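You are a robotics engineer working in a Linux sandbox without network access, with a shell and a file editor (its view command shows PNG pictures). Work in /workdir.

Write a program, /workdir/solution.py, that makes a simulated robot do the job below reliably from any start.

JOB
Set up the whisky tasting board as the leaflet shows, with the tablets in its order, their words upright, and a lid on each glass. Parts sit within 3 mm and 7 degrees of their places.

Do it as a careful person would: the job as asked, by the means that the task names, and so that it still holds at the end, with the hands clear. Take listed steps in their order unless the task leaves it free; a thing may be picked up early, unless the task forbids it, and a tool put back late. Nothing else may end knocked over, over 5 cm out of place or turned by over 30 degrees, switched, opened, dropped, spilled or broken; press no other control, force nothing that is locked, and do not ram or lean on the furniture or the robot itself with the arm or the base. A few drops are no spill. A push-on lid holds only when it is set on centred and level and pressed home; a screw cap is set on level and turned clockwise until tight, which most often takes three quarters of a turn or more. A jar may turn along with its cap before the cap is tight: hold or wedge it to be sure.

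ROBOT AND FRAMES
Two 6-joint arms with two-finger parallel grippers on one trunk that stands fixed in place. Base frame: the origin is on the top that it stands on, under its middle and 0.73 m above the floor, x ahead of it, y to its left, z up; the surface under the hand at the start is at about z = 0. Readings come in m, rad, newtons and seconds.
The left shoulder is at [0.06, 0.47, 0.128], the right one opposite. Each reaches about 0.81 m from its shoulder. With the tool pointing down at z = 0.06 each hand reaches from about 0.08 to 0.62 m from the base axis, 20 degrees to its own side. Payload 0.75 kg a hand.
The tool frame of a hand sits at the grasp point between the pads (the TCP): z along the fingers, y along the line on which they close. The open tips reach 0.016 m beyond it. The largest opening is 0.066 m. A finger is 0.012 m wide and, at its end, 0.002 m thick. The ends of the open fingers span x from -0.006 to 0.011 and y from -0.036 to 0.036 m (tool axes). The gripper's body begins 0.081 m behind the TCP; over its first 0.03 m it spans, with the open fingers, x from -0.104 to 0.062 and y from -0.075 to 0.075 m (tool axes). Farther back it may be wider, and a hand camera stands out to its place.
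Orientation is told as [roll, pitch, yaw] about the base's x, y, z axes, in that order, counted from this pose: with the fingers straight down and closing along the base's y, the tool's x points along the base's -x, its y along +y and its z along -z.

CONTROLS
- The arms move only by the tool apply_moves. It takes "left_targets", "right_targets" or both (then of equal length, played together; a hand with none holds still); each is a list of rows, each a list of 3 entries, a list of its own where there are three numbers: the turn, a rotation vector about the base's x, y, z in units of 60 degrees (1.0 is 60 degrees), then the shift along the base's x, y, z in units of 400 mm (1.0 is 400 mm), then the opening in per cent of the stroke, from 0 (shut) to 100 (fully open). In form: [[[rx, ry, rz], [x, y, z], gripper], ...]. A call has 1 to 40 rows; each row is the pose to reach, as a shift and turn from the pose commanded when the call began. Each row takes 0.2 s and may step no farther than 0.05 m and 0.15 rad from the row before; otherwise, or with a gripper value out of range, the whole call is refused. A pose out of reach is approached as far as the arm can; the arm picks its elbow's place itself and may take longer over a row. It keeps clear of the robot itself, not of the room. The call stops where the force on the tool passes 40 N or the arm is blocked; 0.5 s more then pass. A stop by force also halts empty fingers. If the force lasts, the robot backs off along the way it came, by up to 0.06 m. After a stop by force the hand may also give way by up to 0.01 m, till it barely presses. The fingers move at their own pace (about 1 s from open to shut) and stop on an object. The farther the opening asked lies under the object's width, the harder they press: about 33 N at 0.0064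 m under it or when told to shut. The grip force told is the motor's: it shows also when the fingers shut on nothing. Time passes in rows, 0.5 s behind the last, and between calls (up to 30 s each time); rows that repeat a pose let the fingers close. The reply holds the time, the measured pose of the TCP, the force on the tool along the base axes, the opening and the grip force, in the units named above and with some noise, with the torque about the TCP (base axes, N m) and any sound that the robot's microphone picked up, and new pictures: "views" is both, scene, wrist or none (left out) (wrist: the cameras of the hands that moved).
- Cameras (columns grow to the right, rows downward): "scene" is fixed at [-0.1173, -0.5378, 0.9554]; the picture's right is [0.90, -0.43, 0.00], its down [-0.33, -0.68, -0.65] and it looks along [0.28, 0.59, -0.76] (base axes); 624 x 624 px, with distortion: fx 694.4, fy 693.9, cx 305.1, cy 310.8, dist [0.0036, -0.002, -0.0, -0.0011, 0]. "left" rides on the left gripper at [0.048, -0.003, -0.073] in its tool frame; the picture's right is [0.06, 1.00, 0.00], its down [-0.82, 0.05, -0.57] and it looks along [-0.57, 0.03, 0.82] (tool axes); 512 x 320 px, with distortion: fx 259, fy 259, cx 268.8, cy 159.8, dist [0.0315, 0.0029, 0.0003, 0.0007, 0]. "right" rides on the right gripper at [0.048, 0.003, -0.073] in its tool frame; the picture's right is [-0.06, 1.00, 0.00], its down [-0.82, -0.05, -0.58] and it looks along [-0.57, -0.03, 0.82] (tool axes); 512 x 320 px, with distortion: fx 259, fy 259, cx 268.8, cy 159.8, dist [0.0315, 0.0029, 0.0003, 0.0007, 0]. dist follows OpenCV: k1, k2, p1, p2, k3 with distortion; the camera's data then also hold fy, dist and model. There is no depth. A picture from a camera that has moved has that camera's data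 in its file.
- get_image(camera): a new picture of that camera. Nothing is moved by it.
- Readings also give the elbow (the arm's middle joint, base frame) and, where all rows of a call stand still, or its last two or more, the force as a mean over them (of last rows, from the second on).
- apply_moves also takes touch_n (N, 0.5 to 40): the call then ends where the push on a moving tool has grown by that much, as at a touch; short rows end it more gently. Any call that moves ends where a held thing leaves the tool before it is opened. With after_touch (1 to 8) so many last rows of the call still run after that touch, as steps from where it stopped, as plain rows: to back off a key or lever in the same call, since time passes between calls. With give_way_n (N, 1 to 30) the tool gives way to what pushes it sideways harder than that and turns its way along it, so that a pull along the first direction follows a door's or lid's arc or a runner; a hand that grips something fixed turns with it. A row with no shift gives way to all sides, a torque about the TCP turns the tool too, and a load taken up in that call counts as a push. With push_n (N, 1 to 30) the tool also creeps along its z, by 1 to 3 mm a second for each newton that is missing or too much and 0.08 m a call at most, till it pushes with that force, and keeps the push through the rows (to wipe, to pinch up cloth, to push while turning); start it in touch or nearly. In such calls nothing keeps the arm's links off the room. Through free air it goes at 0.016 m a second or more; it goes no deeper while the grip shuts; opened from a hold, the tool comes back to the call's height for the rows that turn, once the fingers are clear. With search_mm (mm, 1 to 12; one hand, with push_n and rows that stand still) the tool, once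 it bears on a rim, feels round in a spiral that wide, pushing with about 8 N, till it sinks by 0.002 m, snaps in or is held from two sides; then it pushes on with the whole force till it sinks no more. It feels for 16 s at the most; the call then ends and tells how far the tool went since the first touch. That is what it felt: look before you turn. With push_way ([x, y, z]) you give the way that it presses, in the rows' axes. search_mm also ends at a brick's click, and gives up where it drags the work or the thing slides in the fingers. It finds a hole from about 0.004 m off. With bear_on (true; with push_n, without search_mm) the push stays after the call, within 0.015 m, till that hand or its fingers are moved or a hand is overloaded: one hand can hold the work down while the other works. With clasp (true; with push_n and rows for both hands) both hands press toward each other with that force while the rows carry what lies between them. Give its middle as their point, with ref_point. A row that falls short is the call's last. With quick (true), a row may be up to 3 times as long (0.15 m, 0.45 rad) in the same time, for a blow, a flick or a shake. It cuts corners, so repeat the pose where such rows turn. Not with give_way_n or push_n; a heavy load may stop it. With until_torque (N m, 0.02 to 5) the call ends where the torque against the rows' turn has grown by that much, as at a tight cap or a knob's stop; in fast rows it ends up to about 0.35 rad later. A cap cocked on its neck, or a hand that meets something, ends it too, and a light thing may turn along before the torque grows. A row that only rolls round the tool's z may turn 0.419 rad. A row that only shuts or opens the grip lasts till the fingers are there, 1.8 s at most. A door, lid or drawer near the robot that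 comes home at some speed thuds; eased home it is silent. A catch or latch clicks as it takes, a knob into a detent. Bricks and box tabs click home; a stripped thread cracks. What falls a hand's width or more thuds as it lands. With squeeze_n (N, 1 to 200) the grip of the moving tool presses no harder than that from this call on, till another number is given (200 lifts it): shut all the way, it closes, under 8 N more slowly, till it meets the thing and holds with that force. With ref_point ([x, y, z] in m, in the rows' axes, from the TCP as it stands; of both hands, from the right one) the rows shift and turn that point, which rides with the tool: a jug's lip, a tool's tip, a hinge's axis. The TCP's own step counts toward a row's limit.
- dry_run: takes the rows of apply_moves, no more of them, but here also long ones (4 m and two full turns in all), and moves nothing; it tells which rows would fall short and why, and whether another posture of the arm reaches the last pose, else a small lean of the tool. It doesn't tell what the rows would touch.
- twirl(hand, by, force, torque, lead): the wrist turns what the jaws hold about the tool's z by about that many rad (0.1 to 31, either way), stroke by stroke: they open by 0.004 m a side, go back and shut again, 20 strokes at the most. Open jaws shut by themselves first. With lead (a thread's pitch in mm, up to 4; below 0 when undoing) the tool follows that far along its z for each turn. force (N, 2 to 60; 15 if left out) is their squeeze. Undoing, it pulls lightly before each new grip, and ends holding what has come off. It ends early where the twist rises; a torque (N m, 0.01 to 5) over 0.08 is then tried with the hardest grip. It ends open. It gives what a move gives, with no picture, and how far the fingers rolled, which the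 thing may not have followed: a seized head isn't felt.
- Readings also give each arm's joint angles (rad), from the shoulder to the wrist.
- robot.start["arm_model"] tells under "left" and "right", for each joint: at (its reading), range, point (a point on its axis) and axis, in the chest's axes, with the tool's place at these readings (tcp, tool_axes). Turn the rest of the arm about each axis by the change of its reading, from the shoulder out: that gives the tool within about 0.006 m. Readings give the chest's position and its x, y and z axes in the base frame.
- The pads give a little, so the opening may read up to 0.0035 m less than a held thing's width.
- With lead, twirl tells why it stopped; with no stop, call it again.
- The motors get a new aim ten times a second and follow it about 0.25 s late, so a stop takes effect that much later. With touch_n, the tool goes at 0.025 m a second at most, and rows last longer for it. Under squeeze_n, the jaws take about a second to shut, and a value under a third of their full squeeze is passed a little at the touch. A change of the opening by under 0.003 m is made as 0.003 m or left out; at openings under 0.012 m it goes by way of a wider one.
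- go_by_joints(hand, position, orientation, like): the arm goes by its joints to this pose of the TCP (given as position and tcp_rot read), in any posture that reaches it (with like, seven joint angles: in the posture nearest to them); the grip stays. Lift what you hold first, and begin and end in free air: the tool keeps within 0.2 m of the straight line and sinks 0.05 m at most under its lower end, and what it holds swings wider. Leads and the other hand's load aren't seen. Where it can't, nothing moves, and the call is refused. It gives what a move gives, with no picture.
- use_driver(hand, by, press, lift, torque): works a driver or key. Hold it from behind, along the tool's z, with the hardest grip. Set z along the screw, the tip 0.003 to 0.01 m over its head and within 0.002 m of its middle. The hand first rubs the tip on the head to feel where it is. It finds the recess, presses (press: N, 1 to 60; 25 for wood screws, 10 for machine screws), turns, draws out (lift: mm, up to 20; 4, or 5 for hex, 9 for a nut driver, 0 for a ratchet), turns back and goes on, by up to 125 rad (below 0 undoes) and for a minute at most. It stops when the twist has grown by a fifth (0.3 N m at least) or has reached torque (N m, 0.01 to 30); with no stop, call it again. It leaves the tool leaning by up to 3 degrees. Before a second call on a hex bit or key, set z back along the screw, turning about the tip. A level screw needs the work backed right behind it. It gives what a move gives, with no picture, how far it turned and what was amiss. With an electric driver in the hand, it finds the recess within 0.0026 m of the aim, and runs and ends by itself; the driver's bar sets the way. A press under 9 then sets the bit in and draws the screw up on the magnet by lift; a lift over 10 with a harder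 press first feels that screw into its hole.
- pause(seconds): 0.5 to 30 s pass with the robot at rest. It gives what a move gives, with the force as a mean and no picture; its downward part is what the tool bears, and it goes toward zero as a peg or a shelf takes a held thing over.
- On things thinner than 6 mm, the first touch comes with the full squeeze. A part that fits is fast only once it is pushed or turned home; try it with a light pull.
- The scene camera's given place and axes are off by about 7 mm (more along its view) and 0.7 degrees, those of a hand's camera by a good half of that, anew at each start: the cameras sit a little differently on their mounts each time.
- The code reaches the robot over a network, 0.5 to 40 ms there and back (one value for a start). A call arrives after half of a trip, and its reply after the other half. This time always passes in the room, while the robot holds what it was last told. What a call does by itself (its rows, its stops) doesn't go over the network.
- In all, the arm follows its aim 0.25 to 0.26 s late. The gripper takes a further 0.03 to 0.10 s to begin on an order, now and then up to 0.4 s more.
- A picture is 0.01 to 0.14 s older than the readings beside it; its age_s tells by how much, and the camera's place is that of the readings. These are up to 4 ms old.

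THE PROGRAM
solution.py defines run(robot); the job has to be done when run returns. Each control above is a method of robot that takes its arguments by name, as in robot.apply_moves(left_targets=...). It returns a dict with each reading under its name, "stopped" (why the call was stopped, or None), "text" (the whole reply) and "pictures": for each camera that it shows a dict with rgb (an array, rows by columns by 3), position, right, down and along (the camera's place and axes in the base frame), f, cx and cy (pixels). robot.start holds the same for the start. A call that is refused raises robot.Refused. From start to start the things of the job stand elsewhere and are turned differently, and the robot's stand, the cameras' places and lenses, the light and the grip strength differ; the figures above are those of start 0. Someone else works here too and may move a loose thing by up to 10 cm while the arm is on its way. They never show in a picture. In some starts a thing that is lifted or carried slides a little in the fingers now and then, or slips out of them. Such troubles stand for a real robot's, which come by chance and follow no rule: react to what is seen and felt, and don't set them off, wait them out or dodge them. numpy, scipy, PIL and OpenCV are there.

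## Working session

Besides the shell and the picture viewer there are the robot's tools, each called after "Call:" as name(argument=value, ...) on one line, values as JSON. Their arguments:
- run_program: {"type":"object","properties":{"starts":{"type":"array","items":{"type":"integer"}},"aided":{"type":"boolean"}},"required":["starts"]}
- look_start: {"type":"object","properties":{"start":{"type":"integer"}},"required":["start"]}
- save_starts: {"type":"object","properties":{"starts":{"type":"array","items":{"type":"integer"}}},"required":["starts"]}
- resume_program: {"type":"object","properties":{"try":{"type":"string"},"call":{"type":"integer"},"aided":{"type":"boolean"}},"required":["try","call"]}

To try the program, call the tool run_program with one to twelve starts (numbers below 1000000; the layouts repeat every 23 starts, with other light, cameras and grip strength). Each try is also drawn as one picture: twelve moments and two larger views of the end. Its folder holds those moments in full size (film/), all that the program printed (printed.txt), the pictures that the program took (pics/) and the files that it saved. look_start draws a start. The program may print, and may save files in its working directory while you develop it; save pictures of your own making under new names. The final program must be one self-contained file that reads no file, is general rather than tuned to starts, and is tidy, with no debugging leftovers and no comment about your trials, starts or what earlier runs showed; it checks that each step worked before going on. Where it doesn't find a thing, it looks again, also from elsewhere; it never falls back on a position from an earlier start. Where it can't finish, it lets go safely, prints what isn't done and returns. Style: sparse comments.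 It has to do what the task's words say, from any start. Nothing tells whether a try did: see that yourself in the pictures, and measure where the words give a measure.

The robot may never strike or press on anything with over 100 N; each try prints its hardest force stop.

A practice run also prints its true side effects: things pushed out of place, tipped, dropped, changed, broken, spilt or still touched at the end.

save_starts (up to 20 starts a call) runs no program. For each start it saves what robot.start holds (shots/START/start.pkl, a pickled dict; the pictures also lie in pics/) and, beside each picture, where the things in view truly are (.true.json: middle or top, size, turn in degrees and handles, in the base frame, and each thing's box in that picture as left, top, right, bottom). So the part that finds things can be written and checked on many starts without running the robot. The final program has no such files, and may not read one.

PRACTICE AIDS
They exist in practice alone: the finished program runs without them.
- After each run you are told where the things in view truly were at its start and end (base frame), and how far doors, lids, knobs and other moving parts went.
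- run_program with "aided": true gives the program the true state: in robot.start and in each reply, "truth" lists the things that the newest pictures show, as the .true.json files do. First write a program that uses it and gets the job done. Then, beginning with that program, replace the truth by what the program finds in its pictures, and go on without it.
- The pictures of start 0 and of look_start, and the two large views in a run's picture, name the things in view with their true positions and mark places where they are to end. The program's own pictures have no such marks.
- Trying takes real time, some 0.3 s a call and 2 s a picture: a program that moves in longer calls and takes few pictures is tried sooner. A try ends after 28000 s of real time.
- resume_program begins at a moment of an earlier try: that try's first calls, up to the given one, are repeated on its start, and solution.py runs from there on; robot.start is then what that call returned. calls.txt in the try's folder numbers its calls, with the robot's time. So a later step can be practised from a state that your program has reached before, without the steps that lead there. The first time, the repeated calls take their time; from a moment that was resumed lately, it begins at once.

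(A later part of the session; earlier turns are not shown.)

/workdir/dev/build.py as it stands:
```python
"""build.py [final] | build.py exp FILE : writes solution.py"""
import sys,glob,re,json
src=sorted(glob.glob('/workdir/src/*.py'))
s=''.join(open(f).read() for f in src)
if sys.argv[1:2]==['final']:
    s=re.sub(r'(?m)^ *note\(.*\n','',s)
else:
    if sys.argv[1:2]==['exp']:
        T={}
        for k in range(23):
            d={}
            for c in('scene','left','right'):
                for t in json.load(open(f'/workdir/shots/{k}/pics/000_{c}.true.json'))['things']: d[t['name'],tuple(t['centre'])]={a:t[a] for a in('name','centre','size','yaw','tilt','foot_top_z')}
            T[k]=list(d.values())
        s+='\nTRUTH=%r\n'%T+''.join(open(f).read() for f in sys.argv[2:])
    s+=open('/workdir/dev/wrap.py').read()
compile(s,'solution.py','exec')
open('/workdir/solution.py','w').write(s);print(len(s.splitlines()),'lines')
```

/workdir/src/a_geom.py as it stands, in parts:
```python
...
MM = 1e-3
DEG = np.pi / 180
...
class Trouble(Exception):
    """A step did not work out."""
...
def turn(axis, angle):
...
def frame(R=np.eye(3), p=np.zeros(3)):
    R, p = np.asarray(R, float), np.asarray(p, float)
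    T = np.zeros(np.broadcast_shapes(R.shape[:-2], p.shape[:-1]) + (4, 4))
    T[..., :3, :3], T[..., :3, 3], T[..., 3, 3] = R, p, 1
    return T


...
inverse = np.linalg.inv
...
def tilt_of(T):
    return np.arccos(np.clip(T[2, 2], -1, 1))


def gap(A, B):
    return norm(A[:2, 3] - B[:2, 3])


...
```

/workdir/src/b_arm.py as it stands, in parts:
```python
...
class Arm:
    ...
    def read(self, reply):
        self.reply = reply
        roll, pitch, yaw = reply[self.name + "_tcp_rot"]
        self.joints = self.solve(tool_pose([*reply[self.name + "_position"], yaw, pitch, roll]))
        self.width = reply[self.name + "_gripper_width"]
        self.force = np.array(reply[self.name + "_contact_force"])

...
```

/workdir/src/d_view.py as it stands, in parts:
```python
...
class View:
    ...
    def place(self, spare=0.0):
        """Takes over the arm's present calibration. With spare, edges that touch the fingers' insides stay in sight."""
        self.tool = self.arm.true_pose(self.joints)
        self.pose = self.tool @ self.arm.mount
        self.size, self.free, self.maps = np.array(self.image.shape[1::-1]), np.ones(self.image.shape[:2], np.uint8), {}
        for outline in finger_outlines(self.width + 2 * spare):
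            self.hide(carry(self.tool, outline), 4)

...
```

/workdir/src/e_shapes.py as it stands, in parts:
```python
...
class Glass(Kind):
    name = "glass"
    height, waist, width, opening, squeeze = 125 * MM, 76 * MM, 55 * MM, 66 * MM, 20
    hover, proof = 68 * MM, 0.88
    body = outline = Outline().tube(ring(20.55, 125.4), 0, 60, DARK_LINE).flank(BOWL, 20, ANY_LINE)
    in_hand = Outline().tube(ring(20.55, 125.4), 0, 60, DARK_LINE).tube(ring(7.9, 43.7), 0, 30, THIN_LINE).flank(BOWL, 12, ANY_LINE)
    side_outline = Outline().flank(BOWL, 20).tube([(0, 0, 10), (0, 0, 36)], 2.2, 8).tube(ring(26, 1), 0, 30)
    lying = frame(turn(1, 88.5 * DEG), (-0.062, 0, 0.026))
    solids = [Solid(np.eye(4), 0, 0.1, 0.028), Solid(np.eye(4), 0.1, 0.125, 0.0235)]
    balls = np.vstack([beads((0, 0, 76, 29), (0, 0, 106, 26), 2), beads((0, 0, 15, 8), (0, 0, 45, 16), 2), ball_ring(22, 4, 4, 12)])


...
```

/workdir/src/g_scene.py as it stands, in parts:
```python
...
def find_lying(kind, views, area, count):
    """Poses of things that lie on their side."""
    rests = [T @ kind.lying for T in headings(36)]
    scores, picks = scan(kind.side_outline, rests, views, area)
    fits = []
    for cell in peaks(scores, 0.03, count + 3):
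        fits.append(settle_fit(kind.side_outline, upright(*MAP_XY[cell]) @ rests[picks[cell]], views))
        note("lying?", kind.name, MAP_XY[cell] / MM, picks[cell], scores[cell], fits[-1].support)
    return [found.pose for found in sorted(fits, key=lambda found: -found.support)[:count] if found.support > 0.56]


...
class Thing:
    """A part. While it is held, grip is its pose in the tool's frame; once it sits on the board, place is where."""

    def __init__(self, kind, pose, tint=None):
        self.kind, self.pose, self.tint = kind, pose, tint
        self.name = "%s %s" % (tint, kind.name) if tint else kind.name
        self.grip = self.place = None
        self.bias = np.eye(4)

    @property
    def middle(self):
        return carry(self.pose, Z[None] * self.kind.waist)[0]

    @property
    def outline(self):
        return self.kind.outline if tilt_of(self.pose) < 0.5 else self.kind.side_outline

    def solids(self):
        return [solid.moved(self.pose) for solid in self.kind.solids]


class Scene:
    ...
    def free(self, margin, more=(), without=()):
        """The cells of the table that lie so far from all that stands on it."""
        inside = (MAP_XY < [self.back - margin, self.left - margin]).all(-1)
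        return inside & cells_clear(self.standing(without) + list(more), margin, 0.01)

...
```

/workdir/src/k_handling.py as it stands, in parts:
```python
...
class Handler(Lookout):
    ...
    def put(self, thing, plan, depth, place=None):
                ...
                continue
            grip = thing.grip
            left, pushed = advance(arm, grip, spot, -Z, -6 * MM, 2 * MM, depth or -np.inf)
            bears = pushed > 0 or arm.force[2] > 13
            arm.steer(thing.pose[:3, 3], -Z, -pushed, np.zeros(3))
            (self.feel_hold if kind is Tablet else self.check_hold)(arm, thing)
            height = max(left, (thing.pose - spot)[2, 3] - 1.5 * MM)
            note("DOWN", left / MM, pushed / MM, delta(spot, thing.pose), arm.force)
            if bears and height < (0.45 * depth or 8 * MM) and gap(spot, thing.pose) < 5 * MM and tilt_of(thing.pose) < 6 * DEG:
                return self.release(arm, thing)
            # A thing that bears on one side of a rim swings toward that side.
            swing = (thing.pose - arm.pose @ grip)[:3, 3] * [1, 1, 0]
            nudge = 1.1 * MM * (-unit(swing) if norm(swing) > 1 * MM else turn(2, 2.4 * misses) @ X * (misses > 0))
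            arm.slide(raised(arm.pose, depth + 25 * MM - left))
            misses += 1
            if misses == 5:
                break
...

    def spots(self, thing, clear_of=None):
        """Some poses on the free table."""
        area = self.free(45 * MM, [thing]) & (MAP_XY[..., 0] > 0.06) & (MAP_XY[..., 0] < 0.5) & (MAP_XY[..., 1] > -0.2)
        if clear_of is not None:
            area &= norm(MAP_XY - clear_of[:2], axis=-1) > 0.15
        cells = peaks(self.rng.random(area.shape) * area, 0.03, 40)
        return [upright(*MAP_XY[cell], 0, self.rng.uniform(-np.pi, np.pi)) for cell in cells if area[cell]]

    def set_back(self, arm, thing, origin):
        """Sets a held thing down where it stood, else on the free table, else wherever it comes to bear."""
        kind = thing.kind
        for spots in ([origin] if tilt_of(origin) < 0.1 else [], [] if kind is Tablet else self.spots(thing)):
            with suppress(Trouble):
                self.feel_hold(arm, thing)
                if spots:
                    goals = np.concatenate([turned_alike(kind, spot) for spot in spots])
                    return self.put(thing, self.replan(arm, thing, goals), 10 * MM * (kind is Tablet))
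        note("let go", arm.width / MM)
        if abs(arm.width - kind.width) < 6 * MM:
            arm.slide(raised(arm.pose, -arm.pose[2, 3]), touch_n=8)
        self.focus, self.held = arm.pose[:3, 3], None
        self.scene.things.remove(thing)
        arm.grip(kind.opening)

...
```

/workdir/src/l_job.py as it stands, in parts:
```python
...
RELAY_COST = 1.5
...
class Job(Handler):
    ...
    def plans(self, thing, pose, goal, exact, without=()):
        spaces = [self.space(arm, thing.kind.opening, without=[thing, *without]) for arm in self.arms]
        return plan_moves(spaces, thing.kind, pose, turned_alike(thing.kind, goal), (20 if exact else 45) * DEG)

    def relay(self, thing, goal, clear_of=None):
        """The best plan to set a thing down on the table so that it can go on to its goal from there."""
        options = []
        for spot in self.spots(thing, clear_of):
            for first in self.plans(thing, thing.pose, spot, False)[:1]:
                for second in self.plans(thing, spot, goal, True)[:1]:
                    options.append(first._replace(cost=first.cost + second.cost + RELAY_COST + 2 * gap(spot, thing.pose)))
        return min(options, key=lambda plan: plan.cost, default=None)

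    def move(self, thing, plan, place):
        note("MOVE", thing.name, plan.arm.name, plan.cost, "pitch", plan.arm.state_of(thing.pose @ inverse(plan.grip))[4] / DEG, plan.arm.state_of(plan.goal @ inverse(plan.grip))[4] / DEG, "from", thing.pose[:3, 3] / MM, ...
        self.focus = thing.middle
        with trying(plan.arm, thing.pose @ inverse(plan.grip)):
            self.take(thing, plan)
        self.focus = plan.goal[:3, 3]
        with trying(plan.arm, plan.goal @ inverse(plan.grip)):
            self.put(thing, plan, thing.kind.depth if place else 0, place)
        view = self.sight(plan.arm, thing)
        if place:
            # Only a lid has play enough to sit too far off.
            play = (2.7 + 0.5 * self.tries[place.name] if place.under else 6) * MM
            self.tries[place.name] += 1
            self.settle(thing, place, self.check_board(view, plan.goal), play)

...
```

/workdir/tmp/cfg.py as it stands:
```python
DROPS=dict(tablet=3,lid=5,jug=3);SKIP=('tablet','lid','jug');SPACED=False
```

Call:
run_program(starts=[1,2,3,4,9], aided=true)

```text
start 1: the program ran to its end; ended at 1330 s after 673 calls; force stops 0; side effects: none; picture: runs/019_start1/film.png
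truly, at the start (base frame, m): tasting board middle [0.368, 0.138, 0.012], turned -80.0 degrees; nosing glass middle [0.301, 0.393, 0.063], turned -37.0 degrees; nosing lid middle [0.231, 0.093, 0.013], turned -97.0 degrees; yellow tablet middle [0.213, 0.27, 0.027], turned -90.0 degrees; nosing glass middle [0.466, 0.427, 0.063], turned -158.0 degrees; nosing lid middle [0.141, 0.133, 0.013], turned 126.0 degrees; red tablet middle [0.213, 0.2, 0.027], turned -90.0 degrees; nosing glass middle [0.412, -0.113, 0.063], turned 133.0 degrees; nosing lid middle [0.171, 0.018, 0.013], turned 20.0 degrees; blue tablet middle [0.213, 0.34, 0.027], turned -90.0 degrees; little jug middle [0.23, -0.088, 0.034], turned 79.0 degrees; perished seal middle [0.408, -0.49, 0.004], turned 90.0 degrees; optic top middle [0.408, -0.41, 0.01], turned 90.0 degrees; sight glass middle [0.408, -0.33, 0.026], turned 90.0 degrees; new seal middle [0.278, -0.49, 0.004], turned 90.0 degrees; optic leaflet middle [0.577, -0.37, 0.133], turned -90.0 degrees
truly, at the end (base frame, m): tasting board middle [0.369, 0.138, 0.012], turned -80.0 degrees; nosing glass middle [0.392, 0.107, 0.077], turned -40.0 degrees; nosing lid middle [0.379, 0.185, 0.145], turned -30.0 degrees; yellow tablet middle [0.278, 0.252, 0.022], turned -80.0 degrees; nosing glass middle [0.38, 0.185, 0.077], turned -165.0 degrees; nosing lid middle [0.282, -0.013, 0.013], turned 134.0 degrees; red tablet middle [0.269, 0.184, 0.003], turned -84.0 degrees; nosing glass middle [0.366, 0.264, 0.077], turned 126.0 degrees; nosing lid middle [0.159, -0.006, 0.013], turned 25.0 degrees; blue tablet middle [0.327, 0.162, 0.046], turned -101.0 degrees; little jug middle [0.202, -0.053, 0.034], turned 53.0 degrees; optic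 top middle [0.408, -0.41, 0.01], turned 90.0 degrees; sight glass middle [0.408, -0.33, 0.026], turned 90.0 degrees; new seal middle [0.278, -0.49, 0.004], turned 90.0 degrees; perished seal middle [0.408, -0.49, 0.004], turned 90.0 degrees; optic leaflet middle [0.577, -0.37, 0.133], turned -90.0 degrees
Stopped: the yellow tablet is not where it was. Not done: yellow tablet, red tablet, lid on glass 1.

start 2: the program ran to its end; ended at 1294 s after 665 calls; force stops 0; side effects: none; picture: runs/019_start2/film.png
truly, at the start (base frame, m): tasting board middle [0.394, 0.156, 0.012], turned 81.0 degrees; nosing glass middle [0.338, 0.487, 0.063], turned -76.0 degrees; nosing lid middle [0.258, 0.497, 0.013], turned 104.0 degrees; yellow tablet middle [0.263, 0.27, 0.027], turned -90.0 degrees; nosing glass middle [0.452, 0.462, 0.063], turned -20.0 degrees; nosing lid middle [0.183, 0.208, 0.013], turned 29.0 degrees; red tablet middle [0.263, 0.2, 0.027], turned -90.0 degrees; nosing glass middle [0.352, -0.113, 0.063], turned 111.0 degrees; nosing lid middle [0.148, -0.077, 0.013], turned -18.0 degrees; blue tablet middle [0.263, 0.34, 0.027], turned -90.0 degrees; little jug middle [0.221, 0.066, 0.034], turned -163.0 degrees; perished seal middle [0.458, -0.49, 0.004], turned 90.0 degrees; optic top middle [0.458, -0.41, 0.01], turned 90.0 degrees; sight glass middle [0.458, -0.33, 0.026], turned 90.0 degrees; optic leaflet middle [0.627, -0.37, 0.133], turned -90.0 degrees; corked nut middle [0.458, -0.26, 0.021], turned 90.0 degrees
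truly, at the end (base frame, m): tasting board middle [0.394, 0.156, 0.012], turned 81.0 degrees; nosing glass middle [0.369, 0.114, 0.077], turned -86.0 degrees; nosing lid middle [0.381, 0.193, 0.145], turned 52.0 degrees; yellow tablet middle [0.413, 0.025, 0.038], turned -99.0 degrees; nosing glass middle [0.355, 0.036, 0.077], turned -29.0 degrees; nosing lid middle [0.302, 0.101, 0.013], turned 8.0 degrees; red tablet middle [0.483, 0.108, 0.003], turned -80.0 degrees; nosing glass middle [0.381, 0.192, 0.077], turned 117.0 degrees; nosing lid middle [0.294, 0.002, 0.018], turned -28.0 degrees; blue tablet middle [0.426, 0.193, 0.046], turned -102.0 degrees; little jug middle [0.313, 0.163, 0.044], turned 94.0 degrees; new seal middle [0.328, -0.49, 0.004], turned 90.0 degrees; optic top middle [0.458, -0.41, 0.01], turned 90.0 degrees; sight glass middle [0.458, -0.33, 0.026], turned 90.0 degrees; perished seal middle [0.458, -0.49, 0.004], turned 90.0 degrees; scrap tray middle [0.328, -0.235, 0.011], turned -90.0 degrees

start 3: the program ran to its end; ended at 1043 s after 630 calls; force stops 0; side effects: none; picture: runs/019_start3/film.png
truly, at the start (base frame, m): tasting board middle [0.37, 0.177, 0.012], turned -89.0 degrees; nosing glass middle [0.096, 0.194, 0.063], turned 102.0 degrees; nosing lid middle [0.245, 0.089, 0.013], turned 88.0 degrees; yellow tablet middle [0.213, 0.27, 0.027], turned -90.0 degrees; nosing glass middle [0.486, 0.428, 0.063], turned -5.0 degrees; nosing lid middle [0.06, 0.097, 0.013], turned 44.0 degrees; red tablet middle [0.213, 0.2, 0.027], turned -90.0 degrees; nosing glass middle [0.223, -0.007, 0.063], turned 84.0 degrees; nosing lid middle [0.116, -0.074, 0.013], turned 170.0 degrees; blue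 tablet middle [0.213, 0.34, 0.027], turned -90.0 degrees; little jug middle [0.143, 0.105, 0.034], turned 80.0 degrees; perished seal middle [0.408, -0.49, 0.004], turned 90.0 degrees; optic top middle [0.408, -0.41, 0.01], turned 90.0 degrees; sight glass middle [0.408, -0.33, 0.026], turned 90.0 degrees; new seal middle [0.278, -0.49, 0.004], turned 90.0 degrees; optic leaflet middle [0.577, -0.37, 0.133], turned -90.0 degrees
truly, at the end (base frame, m): tasting board middle [0.37, 0.178, 0.012], turned -89.0 degrees; nosing glass middle [0.384, 0.304, 0.077], turned 104.0 degrees; nosing lid middle [0.341, 0.125, 0.037], turned 110.0 degrees; yellow tablet middle [0.258, 0.257, 0.003], turned -96.0 degrees; nosing glass middle [0.387, 0.144, 0.077], turned -3.0 degrees; nosing lid middle [0.28, 0.196, 0.019], turned -6.0 degrees; red tablet middle [0.272, 0.21, 0.003], turned -87.0 degrees; nosing glass middle [0.386, 0.222, 0.077], turned 89.0 degrees; nosing lid middle [0.226, 0.144, 0.016], turned 167.0 degrees; blue tablet middle [0.344, 0.165, 0.027], turned -102.0 degrees; little jug middle [0.212, 0.014, 0.019], turned -97.0 degrees; optic top middle [0.408, -0.41, 0.01], turned 90.0 degrees; sight glass middle [0.408, -0.33, 0.026], turned 90.0 degrees; new seal middle [0.278, -0.49, 0.004], turned 90.0 degrees; perished seal middle [0.408, -0.49, 0.004], turned 90.0 degrees; optic leaflet middle [0.577, -0.37, 0.133], turned -90.0 degrees
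Stopped: no way was found to bring the lid on glass 2. Not done: lid on glass 2.

start 4: the program crashed; ended at 958 s after 503 calls; force stops 0; side effects: none; picture: runs/019_start4/film.png
truly, at the start (base frame, m): tasting board middle [0.341, 0.132, 0.012], turned -108.0 degrees; nosing glass middle [0.279, 0.446, 0.063], turned 151.0 degrees; nosing lid middle [0.14, 0.278, 0.013], turned -107.0 degrees; yellow tablet middle [0.213, 0.27, 0.027], turned -90.0 degrees; nosing glass middle [0.412, 0.443, 0.063], turned 141.0 degrees; nosing lid middle [0.142, -0.101, 0.013], turned 105.0 degrees; red tablet middle [0.213, 0.2, 0.027], turned -90.0 degrees; nosing glass middle [0.405, -0.171, 0.063], turned 120.0 degrees; nosing lid middle [0.128, 0.1, 0.013], turned -160.0 degrees; blue tablet middle [0.213, 0.34, 0.027], turned -90.0 degrees; little jug middle [0.314, -0.108, 0.034], turned -73.0 degrees; perished seal middle [0.408, -0.49, 0.004], turned 90.0 degrees; optic top middle [0.408, -0.41, 0.01], turned 90.0 degrees; sight glass middle [0.408, -0.33, 0.026], turned 90.0 degrees; new seal middle [0.278, -0.49, 0.004], turned 90.0 degrees; optic leaflet middle [0.577, -0.37, 0.133], turned -90.0 degrees
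truly, at the end (base frame, m): tasting board middle [0.341, 0.132, 0.012], turned -108.0 degrees; nosing glass middle [0.347, 0.094, 0.077], turned 148.0 degrees; nosing lid middle [0.288, 0.206, 0.022], turned -131.0 degrees; yellow tablet middle [0.275, 0.272, 0.003], turned -105.0 degrees; nosing glass middle [0.372, 0.171, 0.077], turned 138.0 degrees; nosing lid middle [0.151, 0.103, 0.013], turned 119.0 degrees; red tablet middle [0.253, 0.184, 0.003], turned -90.0 degrees; nosing glass middle [0.398, 0.245, 0.077], turned 116.0 degrees; nosing lid middle [0.454, 0.244, 0.013], turned -5.0 degrees; blue tablet middle [0.26, 0.325, 0.003], turned -92.0 degrees; little jug middle [0.274, -0.087, 0.019], turned -46.0 degrees; optic top middle [0.408, -0.41, 0.01], turned 90.0 degrees; sight glass middle [0.408, -0.33, 0.026], turned 90.0 degrees; new seal middle [0.278, -0.49, 0.004], turned 90.0 degrees; perished seal middle [0.408, -0.49, 0.004], turned 90.0 degrees; optic leaflet middle [0.577, -0.37, 0.133], turned -90.0 degrees
Traceback (most recent call last):
  File "solution.py", line 2050, in run
    try: _run(_rec)
         ~~~~^^^^^^
  File "solution.py", line 1963, in run
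    job.work()
    ~~~~~~~~^^
  File "solution.py", line 1947, in work
    self.inspect()
    ~~~~~~~~~~~~^^
  File "solution.py", line 1588, in inspect
    views = self.look_over(arm, np.array([thing.middle for thing in things]), 6, (0.22, 0.33))
  File "solution.py", line 1350, in look_over
    states, quality = self.vantages(arm, targets, heights)
                      ~~~~~~~~~~~~~^^^^^^^^^^^^^^^^^^^^^^^
  File "solution.py", line 1327, in vantages
    low, high = targets.min(0) - 0.15, targets.max(0) + 0.15
                ~~~~~~~~~~~^^^
ValueError: zero-size array to reduction operation minimum which has no identity

start 9: the program ran to its end; ended at 1468 s after 786 calls; force stops 0; side effects: none; picture: runs/019_start9/film.png
truly, at the start (base frame, m): tasting board middle [0.359, 0.205, 0.012], turned -89.0 degrees; nosing glass middle [0.331, 0.457, 0.028], turned -113.0 degrees; nosing lid middle [0.199, 0.217, 0.013], turned 76.0 degrees; yellow tablet middle [0.263, 0.32, 0.027], turned -90.0 degrees; nosing glass middle [0.385, 0.49, 0.063], turned 128.0 degrees; nosing lid middle [0.127, 0.26, 0.013], turned 84.0 degrees; red tablet middle [0.263, 0.25, 0.027], turned -90.0 degrees; nosing glass middle [0.49, -0.064, 0.063], turned -4.0 degrees; nosing lid middle [0.477, 0.141, 0.013], turned 163.0 degrees; blue tablet middle [0.263, 0.39, 0.027], turned -90.0 degrees; little jug middle [0.31, -0.069, 0.034], turned -20.0 degrees; perished seal middle [0.458, -0.44, 0.004], turned 90.0 degrees; optic top middle [0.458, -0.36, 0.01], turned 90.0 degrees; sight glass middle [0.458, -0.28, 0.026], turned 90.0 degrees; optic leaflet middle [0.627, -0.32, 0.133], turned -90.0 degrees; corked nut middle [0.458, -0.21, 0.021],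 turned 90.0 degrees
truly, at the end (base frame, m): tasting board middle [0.359, 0.205, 0.012], turned -89.0 degrees; nosing glass middle [0.375, 0.331, 0.077], turned -72.0 degrees; nosing lid middle [0.268, 0.191, 0.016], turned 63.0 degrees; yellow tablet middle [0.291, 0.28, 0.022], turned -163.0 degrees; nosing glass middle [0.377, 0.172, 0.077], turned 128.0 degrees; nosing lid middle [0.086, 0.068, 0.013], turned -161.0 degrees; red tablet middle [0.264, 0.247, 0.021], turned -91.0 degrees; nosing glass middle [0.377, 0.251, 0.077], turned 1.0 degrees; nosing lid middle [0.352, 0.602, 0.013], turned 34.0 degrees; blue tablet middle [0.274, 0.377, 0.04], turned -90.0 degrees; little jug middle [0.136, 0.01, 0.034], turned -92.0 degrees; new seal middle [0.328, -0.44, 0.004], turned 90.0 degrees; perished seal middle [0.458, -0.44, 0.004], turned 90.0 degrees; optic top middle [0.458, -0.36, 0.01], turned 90.0 degrees; sight glass middle [0.458, -0.28, 0.026], turned 90.0 degrees; optic leaflet middle [0.627, -0.32, 0.133], turned -90.0 degrees
Stopped: carrying was stopped: injected drop row 16. Not done: jug.
```

```bash
cd /workdir && python3 dev/build.py; cat > tmp/dr.py <<'E'
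import glob,sys,re
for d in sorted(glob.glob('runs/%s*'%sys.argv[1])):
    print(d[5:]);seen=set()
    for l in open(d+'/notes.txt'):
        if 'DROPPED' in l:
            a,b=l.split('] ',1);new=[x for x in eval(b) if (x[0],round(x[1][0],2),round(x[1][1],2)) not in seen]
            seen|={(x[0],round(x[1][0],2),round(x[1][1],2)) for x in new}
            print('  ',re.sub(r'\.\d*','',a).replace('DROPPED',''),[(x[0].split()[-1],[round(1000*c) for c in x[1]],x[3]) for x in new])
E
python3 tmp/dr.py 019
```

```text
2013 lines
019_start1
   93  yellow tablet at [214 271  38 []
   218  red tablet at [215  199  39 []
   250  blue tablet at [215 337  40 []
   416  lid at [233  93  22 []
   449  lid at [104  50  22 []
   504  lid at [145 132  24 []
   535  lid at [172  20  18 []
   566  lid at [173 152  25  [('tablet', [269, 184, 3], 90)]
   628  jug at [ 230 -103   24 []
   633  jug at [366   5  54 []
   638  jug at [ 230  -101   23 [('jug', [189, -37, 39], 31)]
019_start2
   92  yellow tablet at [264 270  41 [('tablet', [413, 25, 38], 64)]
   124  red tablet at [265 199  37  [('tablet', [483, 108, 3], 90)]
   156  blue tablet at [264 339  42  []
   445  lid at [259 497  30 []
   476  lid at [183 207  28 []
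   506  lid at [149 -76  16 [('lid', [294, 2, 18], 34)]
   538  lid at [157  262  30 []
   569  lid at [189  93  25  []
   635  jug at [232  71  25 [('jug', [313, 163, 44], 60)]
019_start3
   92  yellow tablet at [220 271  41 [('tablet', [258, 256, 3], 90)]
   123  red tablet at [220 201  37 []
   154  blue tablet at [219 341  40  [('tablet', [361, 151, 27], 90)]
   459  lid at [249  93  21 [('tablet', [344, 165, 27], 90)]
   490  lid at [66 99 24 [('tablet', [272, 210, 3], 90)]
   520  lid at [120 -70   14  []
   554  lid at [145  28  18  [('lid', [226, 144, 16], 20)]
   586  jug at [137  94   26 [('jug', [212, 14, 19], 93)]
019_start4
   93  yellow tablet at [210 271  40 [('tablet', [275, 272, 3], 90)]
   124  red tablet at [210 201   38 [('tablet', [254, 184, 3], 90)]
   156  blue tablet at [211 341  40 [('tablet', [260, 325, 3], 90)]
   322  lid at [125 100  23  []
   353  lid at [137 279  28  [('lid', [288, 206, 22], 52)]
   386  lid at [141 -99  13 [('lid', [151, 103, 13], 137)]
   417  jug at [307 -99  26 [('jug', [274, -87, 19], 93)]
   486  lid at [294   86  46 [('lid', [454, 244, 13], 136)]
019_start9
   94  yellow tablet at [263 322  39 [('glass', [331, 457, 28], 88), ('tablet', [306, 274, 27], 90)]
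   130  red tablet at [263 252  36 [('tablet', [291, 280, 22], 90), ('tablet', [264, 247, 21], 90)]
   163  blue tablet at [265 392  39 []
   657  lid at [199 220  26 [('lid', [261, 196, 17], 21)]
   688  lid at [128 261  26 [('lid', [268, 191, 16], 18)]
   718  lid at [476 144  15 []
   749  lid at [426 481  26 [('lid', [352, 602, 13], 137)]
   781  jug at [297 -65   23   []
```

```bash
cd /workdir && python3 - <<'E'
p='src/l_job.py';s=open(p).read()
old=s[s.index("    def relay("):s.index("    def move(")]
new='''    def relay(self, thing, goal, clear_of=None):
        """The best plan to set a thing down on the table so that it can go on to its goal from there.

        A fallen thing may also be laid down where it can be stood up.
        """
        stages = [(spot, goal, RELAY_COST) for spot in self.spots(thing, 45 * MM, clear_of)]
        if thing.fallen:
            stages += [(spot @ thing.kind.rests[0], spot, 2.5 * RELAY_COST) for spot in self.spots(thing, 80 * MM, clear_of)]
        options = []
        for via, then, cost in stages:
            for first in self.plans(thing, thing.pose, via, False)[:1]:
                for second in self.plans(thing, via, then, then is goal)[:1]:
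                    options.append(first._replace(cost=first.cost + second.cost + cost + 2 * gap(via, thing.pose)))
        return min(options, key=lambda plan: plan.cost, default=None)

'''
s=s.replace(old,new);open(p,'w').write(s)
p='src/k_handling.py';s=open(p).read()
s=s.replace("def spots(self, thing, clear_of=None):","def spots(self, thing, margin, clear_of=None):").replace("self.free(45 * MM, [thing]) &","self.free(margin, [thing]) &").replace("else self.spots(thing)):","else self.spots(thing, 45 * MM)):")
s=s.replace("and tilt_of(thing.pose) < 6 * DEG:","and tilt_of(inverse(spot) @ thing.pose) < 6 * DEG:")
open(p,'w').write(s)
p='src/g_scene.py';s=open(p).read()
s=s.replace('''    @property
    def outline(self):
        return self.kind.outline if tilt_of(self.pose) < 0.5 else self.kind.side_outline
''','''    @property
    def fallen(self):
        return tilt_of(self.pose) > 0.5

    @property
    def outline(self):
        return self.kind.side_outline if self.fallen else self.kind.outline
''').replace("T @ kind.lying for","T @ kind.rests[0] for")
open(p,'w').write(s)
p='src/e_shapes.py';s=open(p).read()
s=s.replace("    lying = frame(turn(1, 88.5 * DEG), (-0.062, 0, 0.026))","    rests = [frame(turn(1, 88.5 * DEG), (-0.062, 0, 0.026))]")
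open(p,'w').write(s)
E
grep -n "CELL =" -A22 src/f_calib.py | head -60; echo "DROPS=dict(glass=3);SKIP=();SPACED=True" > tmp/cfg.py
cat >> tmp/drop.py <<'E'
_fill0=Job.fill
class _Done(Exception): pass
def _fill(self,place):
    if place.kind.name in globals().get('STOP',()): raise Trouble('x') if 0 else _Done()
    return _fill0(self,place)
Job.fill=_fill
_work0=Job.work
def _work(self):
    with suppress(_Done): _work0(self)
Job.work=_work
E
echo "STOP=('lid',)" >> tmp/cfg.py; python3 dev/build.py exp tmp/drop.py tmp/cfg.py
```

```text
79:CELL = 3 * MM
80-MAP_X, MAP_Y = np.arange(-0.06, 0.78, CELL), np.arange(-0.62, 0.72, CELL)
81-MAP_XY = grid(MAP_X, MAP_Y).reshape(len(MAP_X), len(MAP_Y), 2)
82-
83-
84-def colours_at(view, points, steepness=0.0):
85-    """The colours that a view shows at the points, and where it shows them at least so steeply."""
86-    seen = carry(np.float32(inverse(view.pose)), np.float32(points))
87-    uv = view.pixels(seen)
88-    shown = view.shows(uv) & (seen[..., 2] > 0.02) & (view.pose[2, 3] - points[..., 2] > steepness * norm(seen, axis=-1))
89-    return sample(view.image, uv), shown
90-
91-
92-def vote(views, height, test):
93-    """For each cell at this height, the share of the views in which its colour passes the test, and their number."""
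94-    points = np.dstack([MAP_XY, np.full(MAP_XY.shape[:2], height)])
95-    votes, counts = np.zeros((2,) + points.shape[:2], np.float32)
96-    for view in views:
97-        colours, shown = colours_at(view, points, 0.55)
98-        votes += shown * test(view, colours)
99-        counts += shown
100-    return votes / (counts + 0.5), counts
101-
2079 lines
```

Call:
run_program(starts=[0,2,5,6,7,8,10,12], aided=true)

```text
start 0: the program ran to its end; ended at 3502 s after 1354 calls; force stops 1, the hardest at 47 N; side effects: none; picture: runs/020_start0/film.png
truly, at the start (base frame, m): tasting board middle [0.381, 0.131, 0.012], turned -80.0 degrees; nosing glass middle [0.452, 0.46, 0.063], turned 172.0 degrees; nosing lid middle [0.098, 0.15, 0.013], turned -116.0 degrees; yellow tablet middle [0.213, 0.27, 0.027], turned -90.0 degrees; nosing glass middle [0.337, 0.374, 0.063], turned 101.0 degrees; nosing lid middle [0.152, 0.046, 0.013], turned -66.0 degrees; red tablet middle [0.213, 0.2, 0.027], turned -90.0 degrees; nosing glass middle [0.41, -0.148, 0.063], turned 134.0 degrees; nosing lid middle [0.118, -0.12, 0.013], turned 62.0 degrees; blue tablet middle [0.213, 0.34, 0.027], turned -90.0 degrees; little jug middle [0.225, -0.06, 0.034], turned 113.0 degrees; perished seal middle [0.408, -0.49, 0.004], turned 90.0 degrees; optic top middle [0.408, -0.41, 0.01], turned 90.0 degrees; sight glass middle [0.408, -0.33, 0.026], turned 90.0 degrees; optic leaflet middle [0.577, -0.37, 0.133], turned -90.0 degrees; corked nut middle [0.408, -0.26, 0.021], turned 90.0 degrees
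truly, at the end (base frame, m): tasting board middle [0.381, 0.13, 0.012], turned -80.0 degrees; nosing glass middle [0.404, 0.098, 0.077], turned 167.0 degrees; nosing lid middle [0.098, 0.15, 0.013], turned -116.0 degrees; yellow tablet middle [0.32, 0.246, 0.031], turned -80.0 degrees; nosing glass middle [0.363, 0.168, 0.067], turned 75.0 degrees; nosing lid middle [0.152, 0.046, 0.013], turned -66.0 degrees; red tablet middle [0.333, 0.168, 0.031], turned -80.0 degrees; nosing glass middle [0.459, 0.185, 0.028], turned 3.0 degrees; nosing lid middle [0.118, -0.12, 0.013], turned 62.0 degrees; blue tablet middle [0.349, 0.088, 0.031], turned -80.0 degrees; little jug middle [0.175, -0.107, 0.034], turned 114.0 degrees; optic top middle [0.408, -0.41, 0.01], turned 90.0 degrees; new seal middle [0.278, -0.49, 0.004], turned 90.0 degrees; sight glass middle [0.408, -0.33, 0.026], turned 90.0 degrees; perished seal middle [0.408, -0.49, 0.004], turned 90.0 degrees; optic leaflet middle [0.577, -0.37, 0.133], turned -90.0 degrees
Stopped: the glass is not in the fingers. Not done: glass 2, glass 1, lid on glass 3, lid on glass 2, lid on glass 1, jug.

start 2: the program ran to its end; ended at 945 s after 617 calls; force stops 0; side effects: none; picture: runs/020_start2/film.png
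truly, at the start (base frame, m): tasting board middle [0.394, 0.156, 0.012], turned 81.0 degrees; nosing glass middle [0.338, 0.487, 0.063], turned -76.0 degrees; nosing lid middle [0.258, 0.497, 0.013], turned 104.0 degrees; yellow tablet middle [0.263, 0.27, 0.027], turned -90.0 degrees; nosing glass middle [0.452, 0.462, 0.063], turned -20.0 degrees; nosing lid middle [0.183, 0.208, 0.013], turned 29.0 degrees; red tablet middle [0.263, 0.2, 0.027], turned -90.0 degrees; nosing glass middle [0.352, -0.113, 0.063], turned 111.0 degrees; nosing lid middle [0.148, -0.077, 0.013], turned -18.0 degrees; blue tablet middle [0.263, 0.34, 0.027], turned -90.0 degrees; little jug middle [0.221, 0.066, 0.034], turned -163.0 degrees; perished seal middle [0.458, -0.49, 0.004], turned 90.0 degrees; optic top middle [0.458, -0.41, 0.01], turned 90.0 degrees; sight glass middle [0.458, -0.33, 0.026], turned 90.0 degrees; optic leaflet middle [0.627, -0.37, 0.133], turned -90.0 degrees; corked nut middle [0.458, -0.26, 0.021], turned 90.0 degrees
truly, at the end (base frame, m): tasting board middle [0.394, 0.156, 0.012], turned 81.0 degrees; nosing glass middle [0.355, 0.036, 0.077], turned -85.0 degrees; nosing lid middle [0.258, 0.497, 0.013], turned 104.0 degrees; yellow tablet middle [0.413, 0.025, 0.031], turned -99.0 degrees; nosing glass middle [0.382, 0.192, 0.077], turned 83.0 degrees; nosing lid middle [0.183, 0.208, 0.013], turned 29.0 degrees; red tablet middle [0.427, 0.104, 0.031], turned -99.0 degrees; nosing glass middle [0.368, 0.114, 0.077], turned 127.0 degrees; nosing lid middle [0.148, -0.077, 0.013], turned -18.0 degrees; blue tablet middle [0.439, 0.184, 0.031], turned -99.0 degrees; little jug middle [0.217, 0.067, 0.034], turned -152.0 degrees; new seal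 middle [0.328, -0.49, 0.004], turned 90.0 degrees; optic top middle [0.458, -0.41, 0.01], turned 90.0 degrees; sight glass middle [0.458, -0.33, 0.026], turned 90.0 degrees; perished seal middle [0.458, -0.49, 0.004], turned 90.0 degrees; scrap tray middle [0.328, -0.235, 0.011], turned -90.0 degrees

start 5: the program ran to its end; ended at 978 s after 521 calls; force stops 0; side effects: none; picture: runs/020_start5/film.png
truly, at the start (base frame, m): tasting board middle [0.446, 0.225, 0.012], turned -95.0 degrees; nosing glass middle [0.116, 0.338, 0.063], turned -98.0 degrees; nosing lid middle [0.298, 0.019, 0.013], turned 59.0 degrees; yellow tablet middle [0.263, 0.32, 0.027], turned -90.0 degrees; nosing glass middle [0.297, 0.133, 0.063], turned -51.0 degrees; nosing lid middle [0.349, -0.068, 0.013], turned 73.0 degrees; red tablet middle [0.263, 0.25, 0.027], turned -90.0 degrees; nosing glass middle [0.43, -0.119, 0.063], turned 73.0 degrees; nosing lid middle [0.465, -0.008, 0.013], turned -150.0 degrees; blue tablet middle [0.263, 0.39, 0.027], turned -90.0 degrees; little jug middle [0.106, 0.108, 0.034], turned -158.0 degrees; scrap tray middle [0.328, -0.185, 0.011], turned -90.0 degrees; sight glass middle [0.458, -0.28, 0.026], turned 90.0 degrees; tasting board leaflet middle [0.627, 0.21, 0.133], turned -90.0 degrees
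truly, at the end (base frame, m): tasting board middle [0.446, 0.225, 0.012], turned -95.0 degrees; nosing glass middle [0.461, 0.188, 0.077], turned -148.0 degrees; nosing lid middle [0.298, 0.019, 0.013], turned 59.0 degrees; yellow tablet middle [0.416, 0.352, 0.031], turned -95.0 degrees; nosing glass middle [0.473, 0.349, 0.077], turned -154.0 degrees; nosing lid middle [0.349, -0.068, 0.013], turned 73.0 degrees; red tablet middle [0.41, 0.272, 0.031], turned -95.0 degrees; nosing glass middle [0.468, 0.269, 0.077], turned 71.0 degrees; nosing lid middle [0.468, -0.028, 0.013], turned -161.0 degrees; blue tablet middle [0.403, 0.194, 0.031], turned -95.0 degrees; little jug middle [0.106, 0.108, 0.034], turned -158.0 degrees; new seal middle [0.328, -0.44, 0.004], turned 90.0 degrees; optic top middle [0.458, -0.36, 0.01], turned 90.0 degrees; perished seal middle [0.458, -0.44, 0.004], turned 90.0 degrees; sight glass middle [0.458, -0.28, 0.026], turned 90.0 degrees; optic leaflet middle [0.627, -0.32, 0.133], turned -90.0 degrees

start 6: the program ran to its end; ended at 3688 s after 1330 calls; force stops 0; side effects: none; picture: runs/020_start6/film.png
truly, at the start (base frame, m): tasting board middle [0.33, 0.178, 0.012], turned -96.0 degrees; nosing glass middle [0.097, 0.23, 0.063], turned 129.0 degrees; nosing lid middle [0.233, -0.047, 0.013], turned 51.0 degrees; yellow tablet middle [0.213, 0.27, 0.027], turned -90.0 degrees; nosing glass middle [0.414, 0.437, 0.063], turned 63.0 degrees; nosing lid middle [0.197, 0.098, 0.013], turned -170.0 degrees; red tablet middle [0.213, 0.2, 0.027], turned -90.0 degrees; nosing glass middle [0.388, -0.148, 0.063], turned 52.0 degrees; nosing lid middle [0.105, 0.105, 0.013], turned -159.0 degrees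; blue tablet middle [0.213, 0.34, 0.027], turned -90.0 degrees; little jug middle [0.138, -0.156, 0.034], turned -163.0 degrees; scrap tray middle [0.278, -0.235, 0.011], turned -90.0 degrees; tasting board leaflet middle [0.554, 0.14, 0.133], turned -93.0 degrees; corked nut middle [0.408, -0.26, 0.021], turned 90.0 degrees; sight glass middle [0.408, -0.33, 0.026], turned 90.0 degrees
truly, at the end (base frame, m): tasting board middle [0.331, 0.178, 0.012], turned -96.0 degrees; nosing glass middle [0.345, 0.143, 0.077], turned 124.0 degrees; nosing lid middle [0.233, -0.047, 0.013], turned 51.0 degrees; yellow tablet middle [0.304, 0.306, 0.031], turned -96.0 degrees; nosing glass middle [0.465, 0.306, 0.062], turned 66.0 degrees; nosing lid middle [0.197, 0.098, 0.013], turned -170.0 degrees; red tablet middle [0.295, 0.227, 0.031], turned -96.0 degrees; nosing glass middle [0.273, -0.211, 0.031], turned 155.0 degrees; nosing lid middle [0.105, 0.105, 0.013], turned -159.0 degrees; blue tablet middle [0.287, 0.147, 0.031], turned -96.0 degrees; little jug middle [0.138, -0.156, 0.034], turned -163.0 degrees; optic top middle [0.408, -0.41, 0.01], turned 90.0 degrees; sight glass middle [0.408, -0.33, 0.026], turned 90.0 degrees; perished seal middle [0.408, -0.49, 0.004], turned 90.0 degrees; optic leaflet middle [0.577, -0.37, 0.133], turned -90.0 degrees; corked nut middle [0.408, -0.26, 0.021], turned 90.0 degrees
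Stopped: no way was found to bring the glass 2. Not done: glass 2, glass 1, lid on glass 3, lid on glass 2, lid on glass 1, jug.

start 7: the program ran to its end; ended at 1015 s after 585 calls; force stops 0; side effects: none; picture: runs/020_start7/film.png
truly, at the start (base frame, m): tasting board middle [0.374, 0.216, 0.012], turned -86.0 degrees; nosing glass middle [0.326, 0.461, 0.063], turned -33.0 degrees; nosing lid middle [0.211, 0.128, 0.013], turned -159.0 degrees; yellow tablet middle [0.213, 0.32, 0.027], turned -90.0 degrees; nosing glass middle [0.487, 0.445, 0.063], turned 63.0 degrees; nosing lid middle [0.257, -0.002, 0.013], turned -122.0 degrees; red tablet middle [0.213, 0.25, 0.027], turned -90.0 degrees; nosing glass middle [0.364, -0.014, 0.063], turned -17.0 degrees; nosing lid middle [0.428, -0.143, 0.013], turned -159.0 degrees; blue tablet middle [0.213, 0.39, 0.027], turned -90.0 degrees; little jug middle [0.131, 0.033, 0.034], turned -149.0 degrees; perished seal middle [0.408, -0.44, 0.004], turned 90.0 degrees; optic top middle [0.408, -0.36, 0.01], turned 90.0 degrees; optic leaflet middle [0.577, -0.32, 0.133], turned -90.0 degrees; sight glass middle [0.408, -0.28, 0.026], turned 90.0 degrees; corked nut middle [0.408, -0.21, 0.021], turned 90.0 degrees
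truly, at the end (base frame, m): tasting board middle [0.374, 0.215, 0.012], turned -86.0 degrees; nosing glass middle [0.393, 0.181, 0.077], turned -32.0 degrees; nosing lid middle [0.222, 0.147, 0.013], turned -176.0 degrees; yellow tablet middle [0.326, 0.337, 0.031], turned -86.0 degrees; nosing glass middle [0.447, 0.346, 0.033], turned -175.0 degrees; nosing lid middle [0.257, -0.002, 0.013], turned -122.0 degrees; red tablet middle [0.331, 0.257, 0.031], turned -86.0 degrees; nosing glass middle [0.39, 0.262, 0.077], turned -75.0 degrees; nosing lid middle [0.428, -0.143, 0.013], turned -159.0 degrees; blue tablet middle [0.336, 0.177, 0.031], turned -86.0 degrees; little jug middle [0.12, 0.024, 0.034], turned -157.0 degrees; perished seal middle [0.408, -0.44, 0.004], turned 90.0 degrees; optic top middle [0.408, -0.36, 0.01], turned 90.0 degrees; sight glass middle [0.408, -0.28, 0.026], turned 90.0 degrees; optic leaflet middle [0.577, -0.32, 0.133], turned -90.0 degrees; corked nut middle [0.408, -0.21, 0.021], turned 90.0 degrees
Stopped: no way was found to bring the glass 1. Not done: glass 1, lid on glass 3, lid on glass 2, lid on glass 1, jug.

start 8: the program ran to its end; ended at 965 s after 557 calls; force stops 0; side effects: none; picture: runs/020_start8/film.png
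truly, at the start (base frame, m): tasting board middle [0.402, 0.234, 0.012], turned -91.0 degrees; nosing glass middle [0.389, 0.53, 0.063], turned 76.0 degrees; nosing lid middle [0.123, 0.221, 0.013], turned 126.0 degrees; yellow tablet middle [0.263, 0.32, 0.027], turned -90.0 degrees; nosing glass middle [0.305, 0.484, 0.063], turned 173.0 degrees; nosing lid middle [0.421, -0.152, 0.013], turned 0.0 degrees; red tablet middle [0.263, 0.25, 0.027], turned -90.0 degrees; nosing glass middle [0.516, -0.03, 0.063], turned 104.0 degrees; nosing lid middle [0.328, -0.013, 0.013], turned 112.0 degrees; blue tablet middle [0.263, 0.39, 0.027], turned -90.0 degrees; little jug middle [0.273, 0.084, 0.034], turned -148.0 degrees; scrap tray middle [0.328, -0.185, 0.011], turned -90.0 degrees; corked nut middle [0.458, -0.21, 0.021], turned 90.0 degrees; tasting board leaflet middle [0.586, 0.25, 0.133], turned -91.0 degrees; sight glass middle [0.458, -0.28, 0.026], turned 90.0 degrees; optic top middle [0.458, -0.36, 0.01], turned 90.0 degrees
truly, at the end (base frame, m): tasting board middle [0.401, 0.234, 0.012], turned -90.0 degrees; nosing glass middle [0.42, 0.278, 0.077], turned 111.0 degrees; nosing lid middle [0.123, 0.221, 0.013], turned 126.0 degrees; yellow tablet middle [0.362, 0.36, 0.031], turned -91.0 degrees; nosing glass middle [0.418, 0.2, 0.077], turned 180.0 degrees; nosing lid middle [0.421, -0.152, 0.013], turned 0.0 degrees; red tablet middle [0.362, 0.28, 0.031], turned -90.0 degrees; nosing glass middle [0.419, 0.36, 0.077], turned -91.0 degrees; nosing lid middle [0.333, -0.013, 0.013], turned 112.0 degrees; blue tablet middle [0.36, 0.199, 0.031], turned -90.0 degrees; little jug middle [0.273, 0.084, 0.034], turned -148.0 degrees; new seal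 middle [0.328, -0.44, 0.004], turned 90.0 degrees; perished seal middle [0.458, -0.44, 0.004], turned 90.0 degrees; optic top middle [0.458, -0.36, 0.01], turned 90.0 degrees; sight glass middle [0.458, -0.28, 0.026], turned 90.0 degrees; optic leaflet middle [0.627, -0.32, 0.133], turned -90.0 degrees

start 10: the program ran to its end; ended at 863 s after 478 calls; force stops 0; side effects: none; picture: runs/020_start10/film.png
truly, at the start (base frame, m): tasting board middle [0.41, 0.158, 0.012], turned -94.0 degrees; nosing glass middle [0.2, 0.31, 0.063], turned -53.0 degrees; nosing lid middle [0.218, 0.011, 0.013], turned 37.0 degrees; yellow tablet middle [0.263, 0.27, 0.027], turned -90.0 degrees; nosing glass middle [0.459, 0.412, 0.063], turned -155.0 degrees; nosing lid middle [0.168, 0.169, 0.013], turned 4.0 degrees; red tablet middle [0.263, 0.2, 0.027], turned -90.0 degrees; nosing glass middle [0.436, -0.07, 0.063], turned -69.0 degrees; nosing lid middle [0.107, -0.039, 0.013], turned -102.0 degrees; blue tablet middle [0.263, 0.34, 0.027], turned -90.0 degrees; little jug middle [0.289, -0.126, 0.034], turned -1.0 degrees; scrap tray middle [0.328, -0.235, 0.011], turned -90.0 degrees; tasting board leaflet middle [0.607, 0.107, 0.133], turned -90.0 degrees; corked nut middle [0.458, -0.26, 0.021], turned 90.0 degrees; sight glass middle [0.458, -0.33, 0.026], turned 90.0 degrees; optic top middle [0.458, -0.41, 0.01], turned 90.0 degrees
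truly, at the end (base frame, m): tasting board middle [0.409, 0.158, 0.012], turned -94.0 degrees; nosing glass middle [0.492, 0.144, 0.027], turned 178.0 degrees; nosing lid middle [0.218, 0.011, 0.013], turned 37.0 degrees; yellow tablet middle [0.378, 0.286, 0.031], turned -94.0 degrees; nosing glass middle [0.424, 0.122, 0.077], turned -138.0 degrees; nosing lid middle [0.168, 0.169, 0.013], turned 4.0 degrees; red tablet middle [0.373, 0.205, 0.031], turned -94.0 degrees; nosing glass middle [0.432, 0.202, 0.077], turned -58.0 degrees; nosing lid middle [0.107, -0.039, 0.013], turned -102.0 degrees; blue tablet middle [0.367, 0.125, 0.031], turned -94.0 degrees; little jug middle [0.289, -0.126, 0.034], turned -1.0 degrees; new seal middle [0.328, -0.49, 0.004], turned 90.0 degrees; optic top middle [0.458, -0.41, 0.01], turned 90.0 degrees; sight glass middle [0.458, -0.33, 0.026], turned 90.0 degrees; perished seal middle [0.458, -0.49, 0.004], turned 90.0 degrees; scrap tray middle [0.328, -0.235, 0.011], turned -90.0 degrees
Stopped: no way was found to bring the glass 1. Not done: glass 1, lid on glass 3, lid on glass 2, lid on glass 1, jug.

start 12: the program ran to its end; ended at 831 s after 508 calls; force stops 0; side effects: none; picture: runs/020_start12/film.png
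truly, at the start (base frame, m): tasting board middle [0.416, 0.213, 0.012], turned -92.0 degrees; nosing glass middle [0.509, 0.484, 0.063], turned -1.0 degrees; nosing lid middle [0.25, 0.172, 0.013], turned 146.0 degrees; yellow tablet middle [0.263, 0.32, 0.027], turned -90.0 degrees; nosing glass middle [0.36, 0.477, 0.063], turned 150.0 degrees; nosing lid middle [0.123, 0.08, 0.013], turned -163.0 degrees; red tablet middle [0.263, 0.25, 0.027], turned -90.0 degrees; nosing glass middle [0.445, -0.095, 0.063], turned 89.0 degrees; nosing lid middle [0.166, 0.274, 0.013], turned 140.0 degrees; blue tablet middle [0.263, 0.39, 0.027], turned -90.0 degrees; little jug middle [0.335, -0.019, 0.034], turned 5.0 degrees; scrap tray middle [0.328, -0.185, 0.011], turned -90.0 degrees; corked nut middle [0.458, -0.21, 0.021], turned 90.0 degrees; tasting board leaflet middle [0.596, 0.146, 0.133], turned -91.0 degrees; sight glass middle [0.458, -0.28, 0.026], turned 90.0 degrees; optic top middle [0.458, -0.36, 0.01], turned 90.0 degrees
truly, at the end (base frame, m): tasting board middle [0.416, 0.213, 0.012], turned -92.0 degrees; nosing glass middle [0.44, 0.337, 0.077], turned -48.0 degrees; nosing lid middle [0.25, 0.172, 0.013], turned 146.0 degrees; yellow tablet middle [0.381, 0.339, 0.031], turned -93.0 degrees; nosing glass middle [0.432, 0.178, 0.077], turned 147.0 degrees; nosing lid middle [0.123, 0.08, 0.013], turned -163.0 degrees; red tablet middle [0.378, 0.259, 0.031], turned -93.0 degrees; nosing glass middle [0.436, 0.256, 0.077], turned 88.0 degrees; nosing lid middle [0.166, 0.274, 0.013], turned 140.0 degrees; blue tablet middle [0.374, 0.179, 0.031], turned -93.0 degrees; little jug middle [0.335, -0.019, 0.034], turned 5.0 degrees; new seal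 middle [0.328, -0.44, 0.004], turned 90.0 degrees; perished seal middle [0.458, -0.44, 0.004], turned 90.0 degrees; optic top middle [0.458, -0.36, 0.01], turned 90.0 degrees; sight glass middle [0.458, -0.28, 0.026], turned 90.0 degrees; optic leaflet middle [0.627, -0.32, 0.133], turned -90.0 degrees
```

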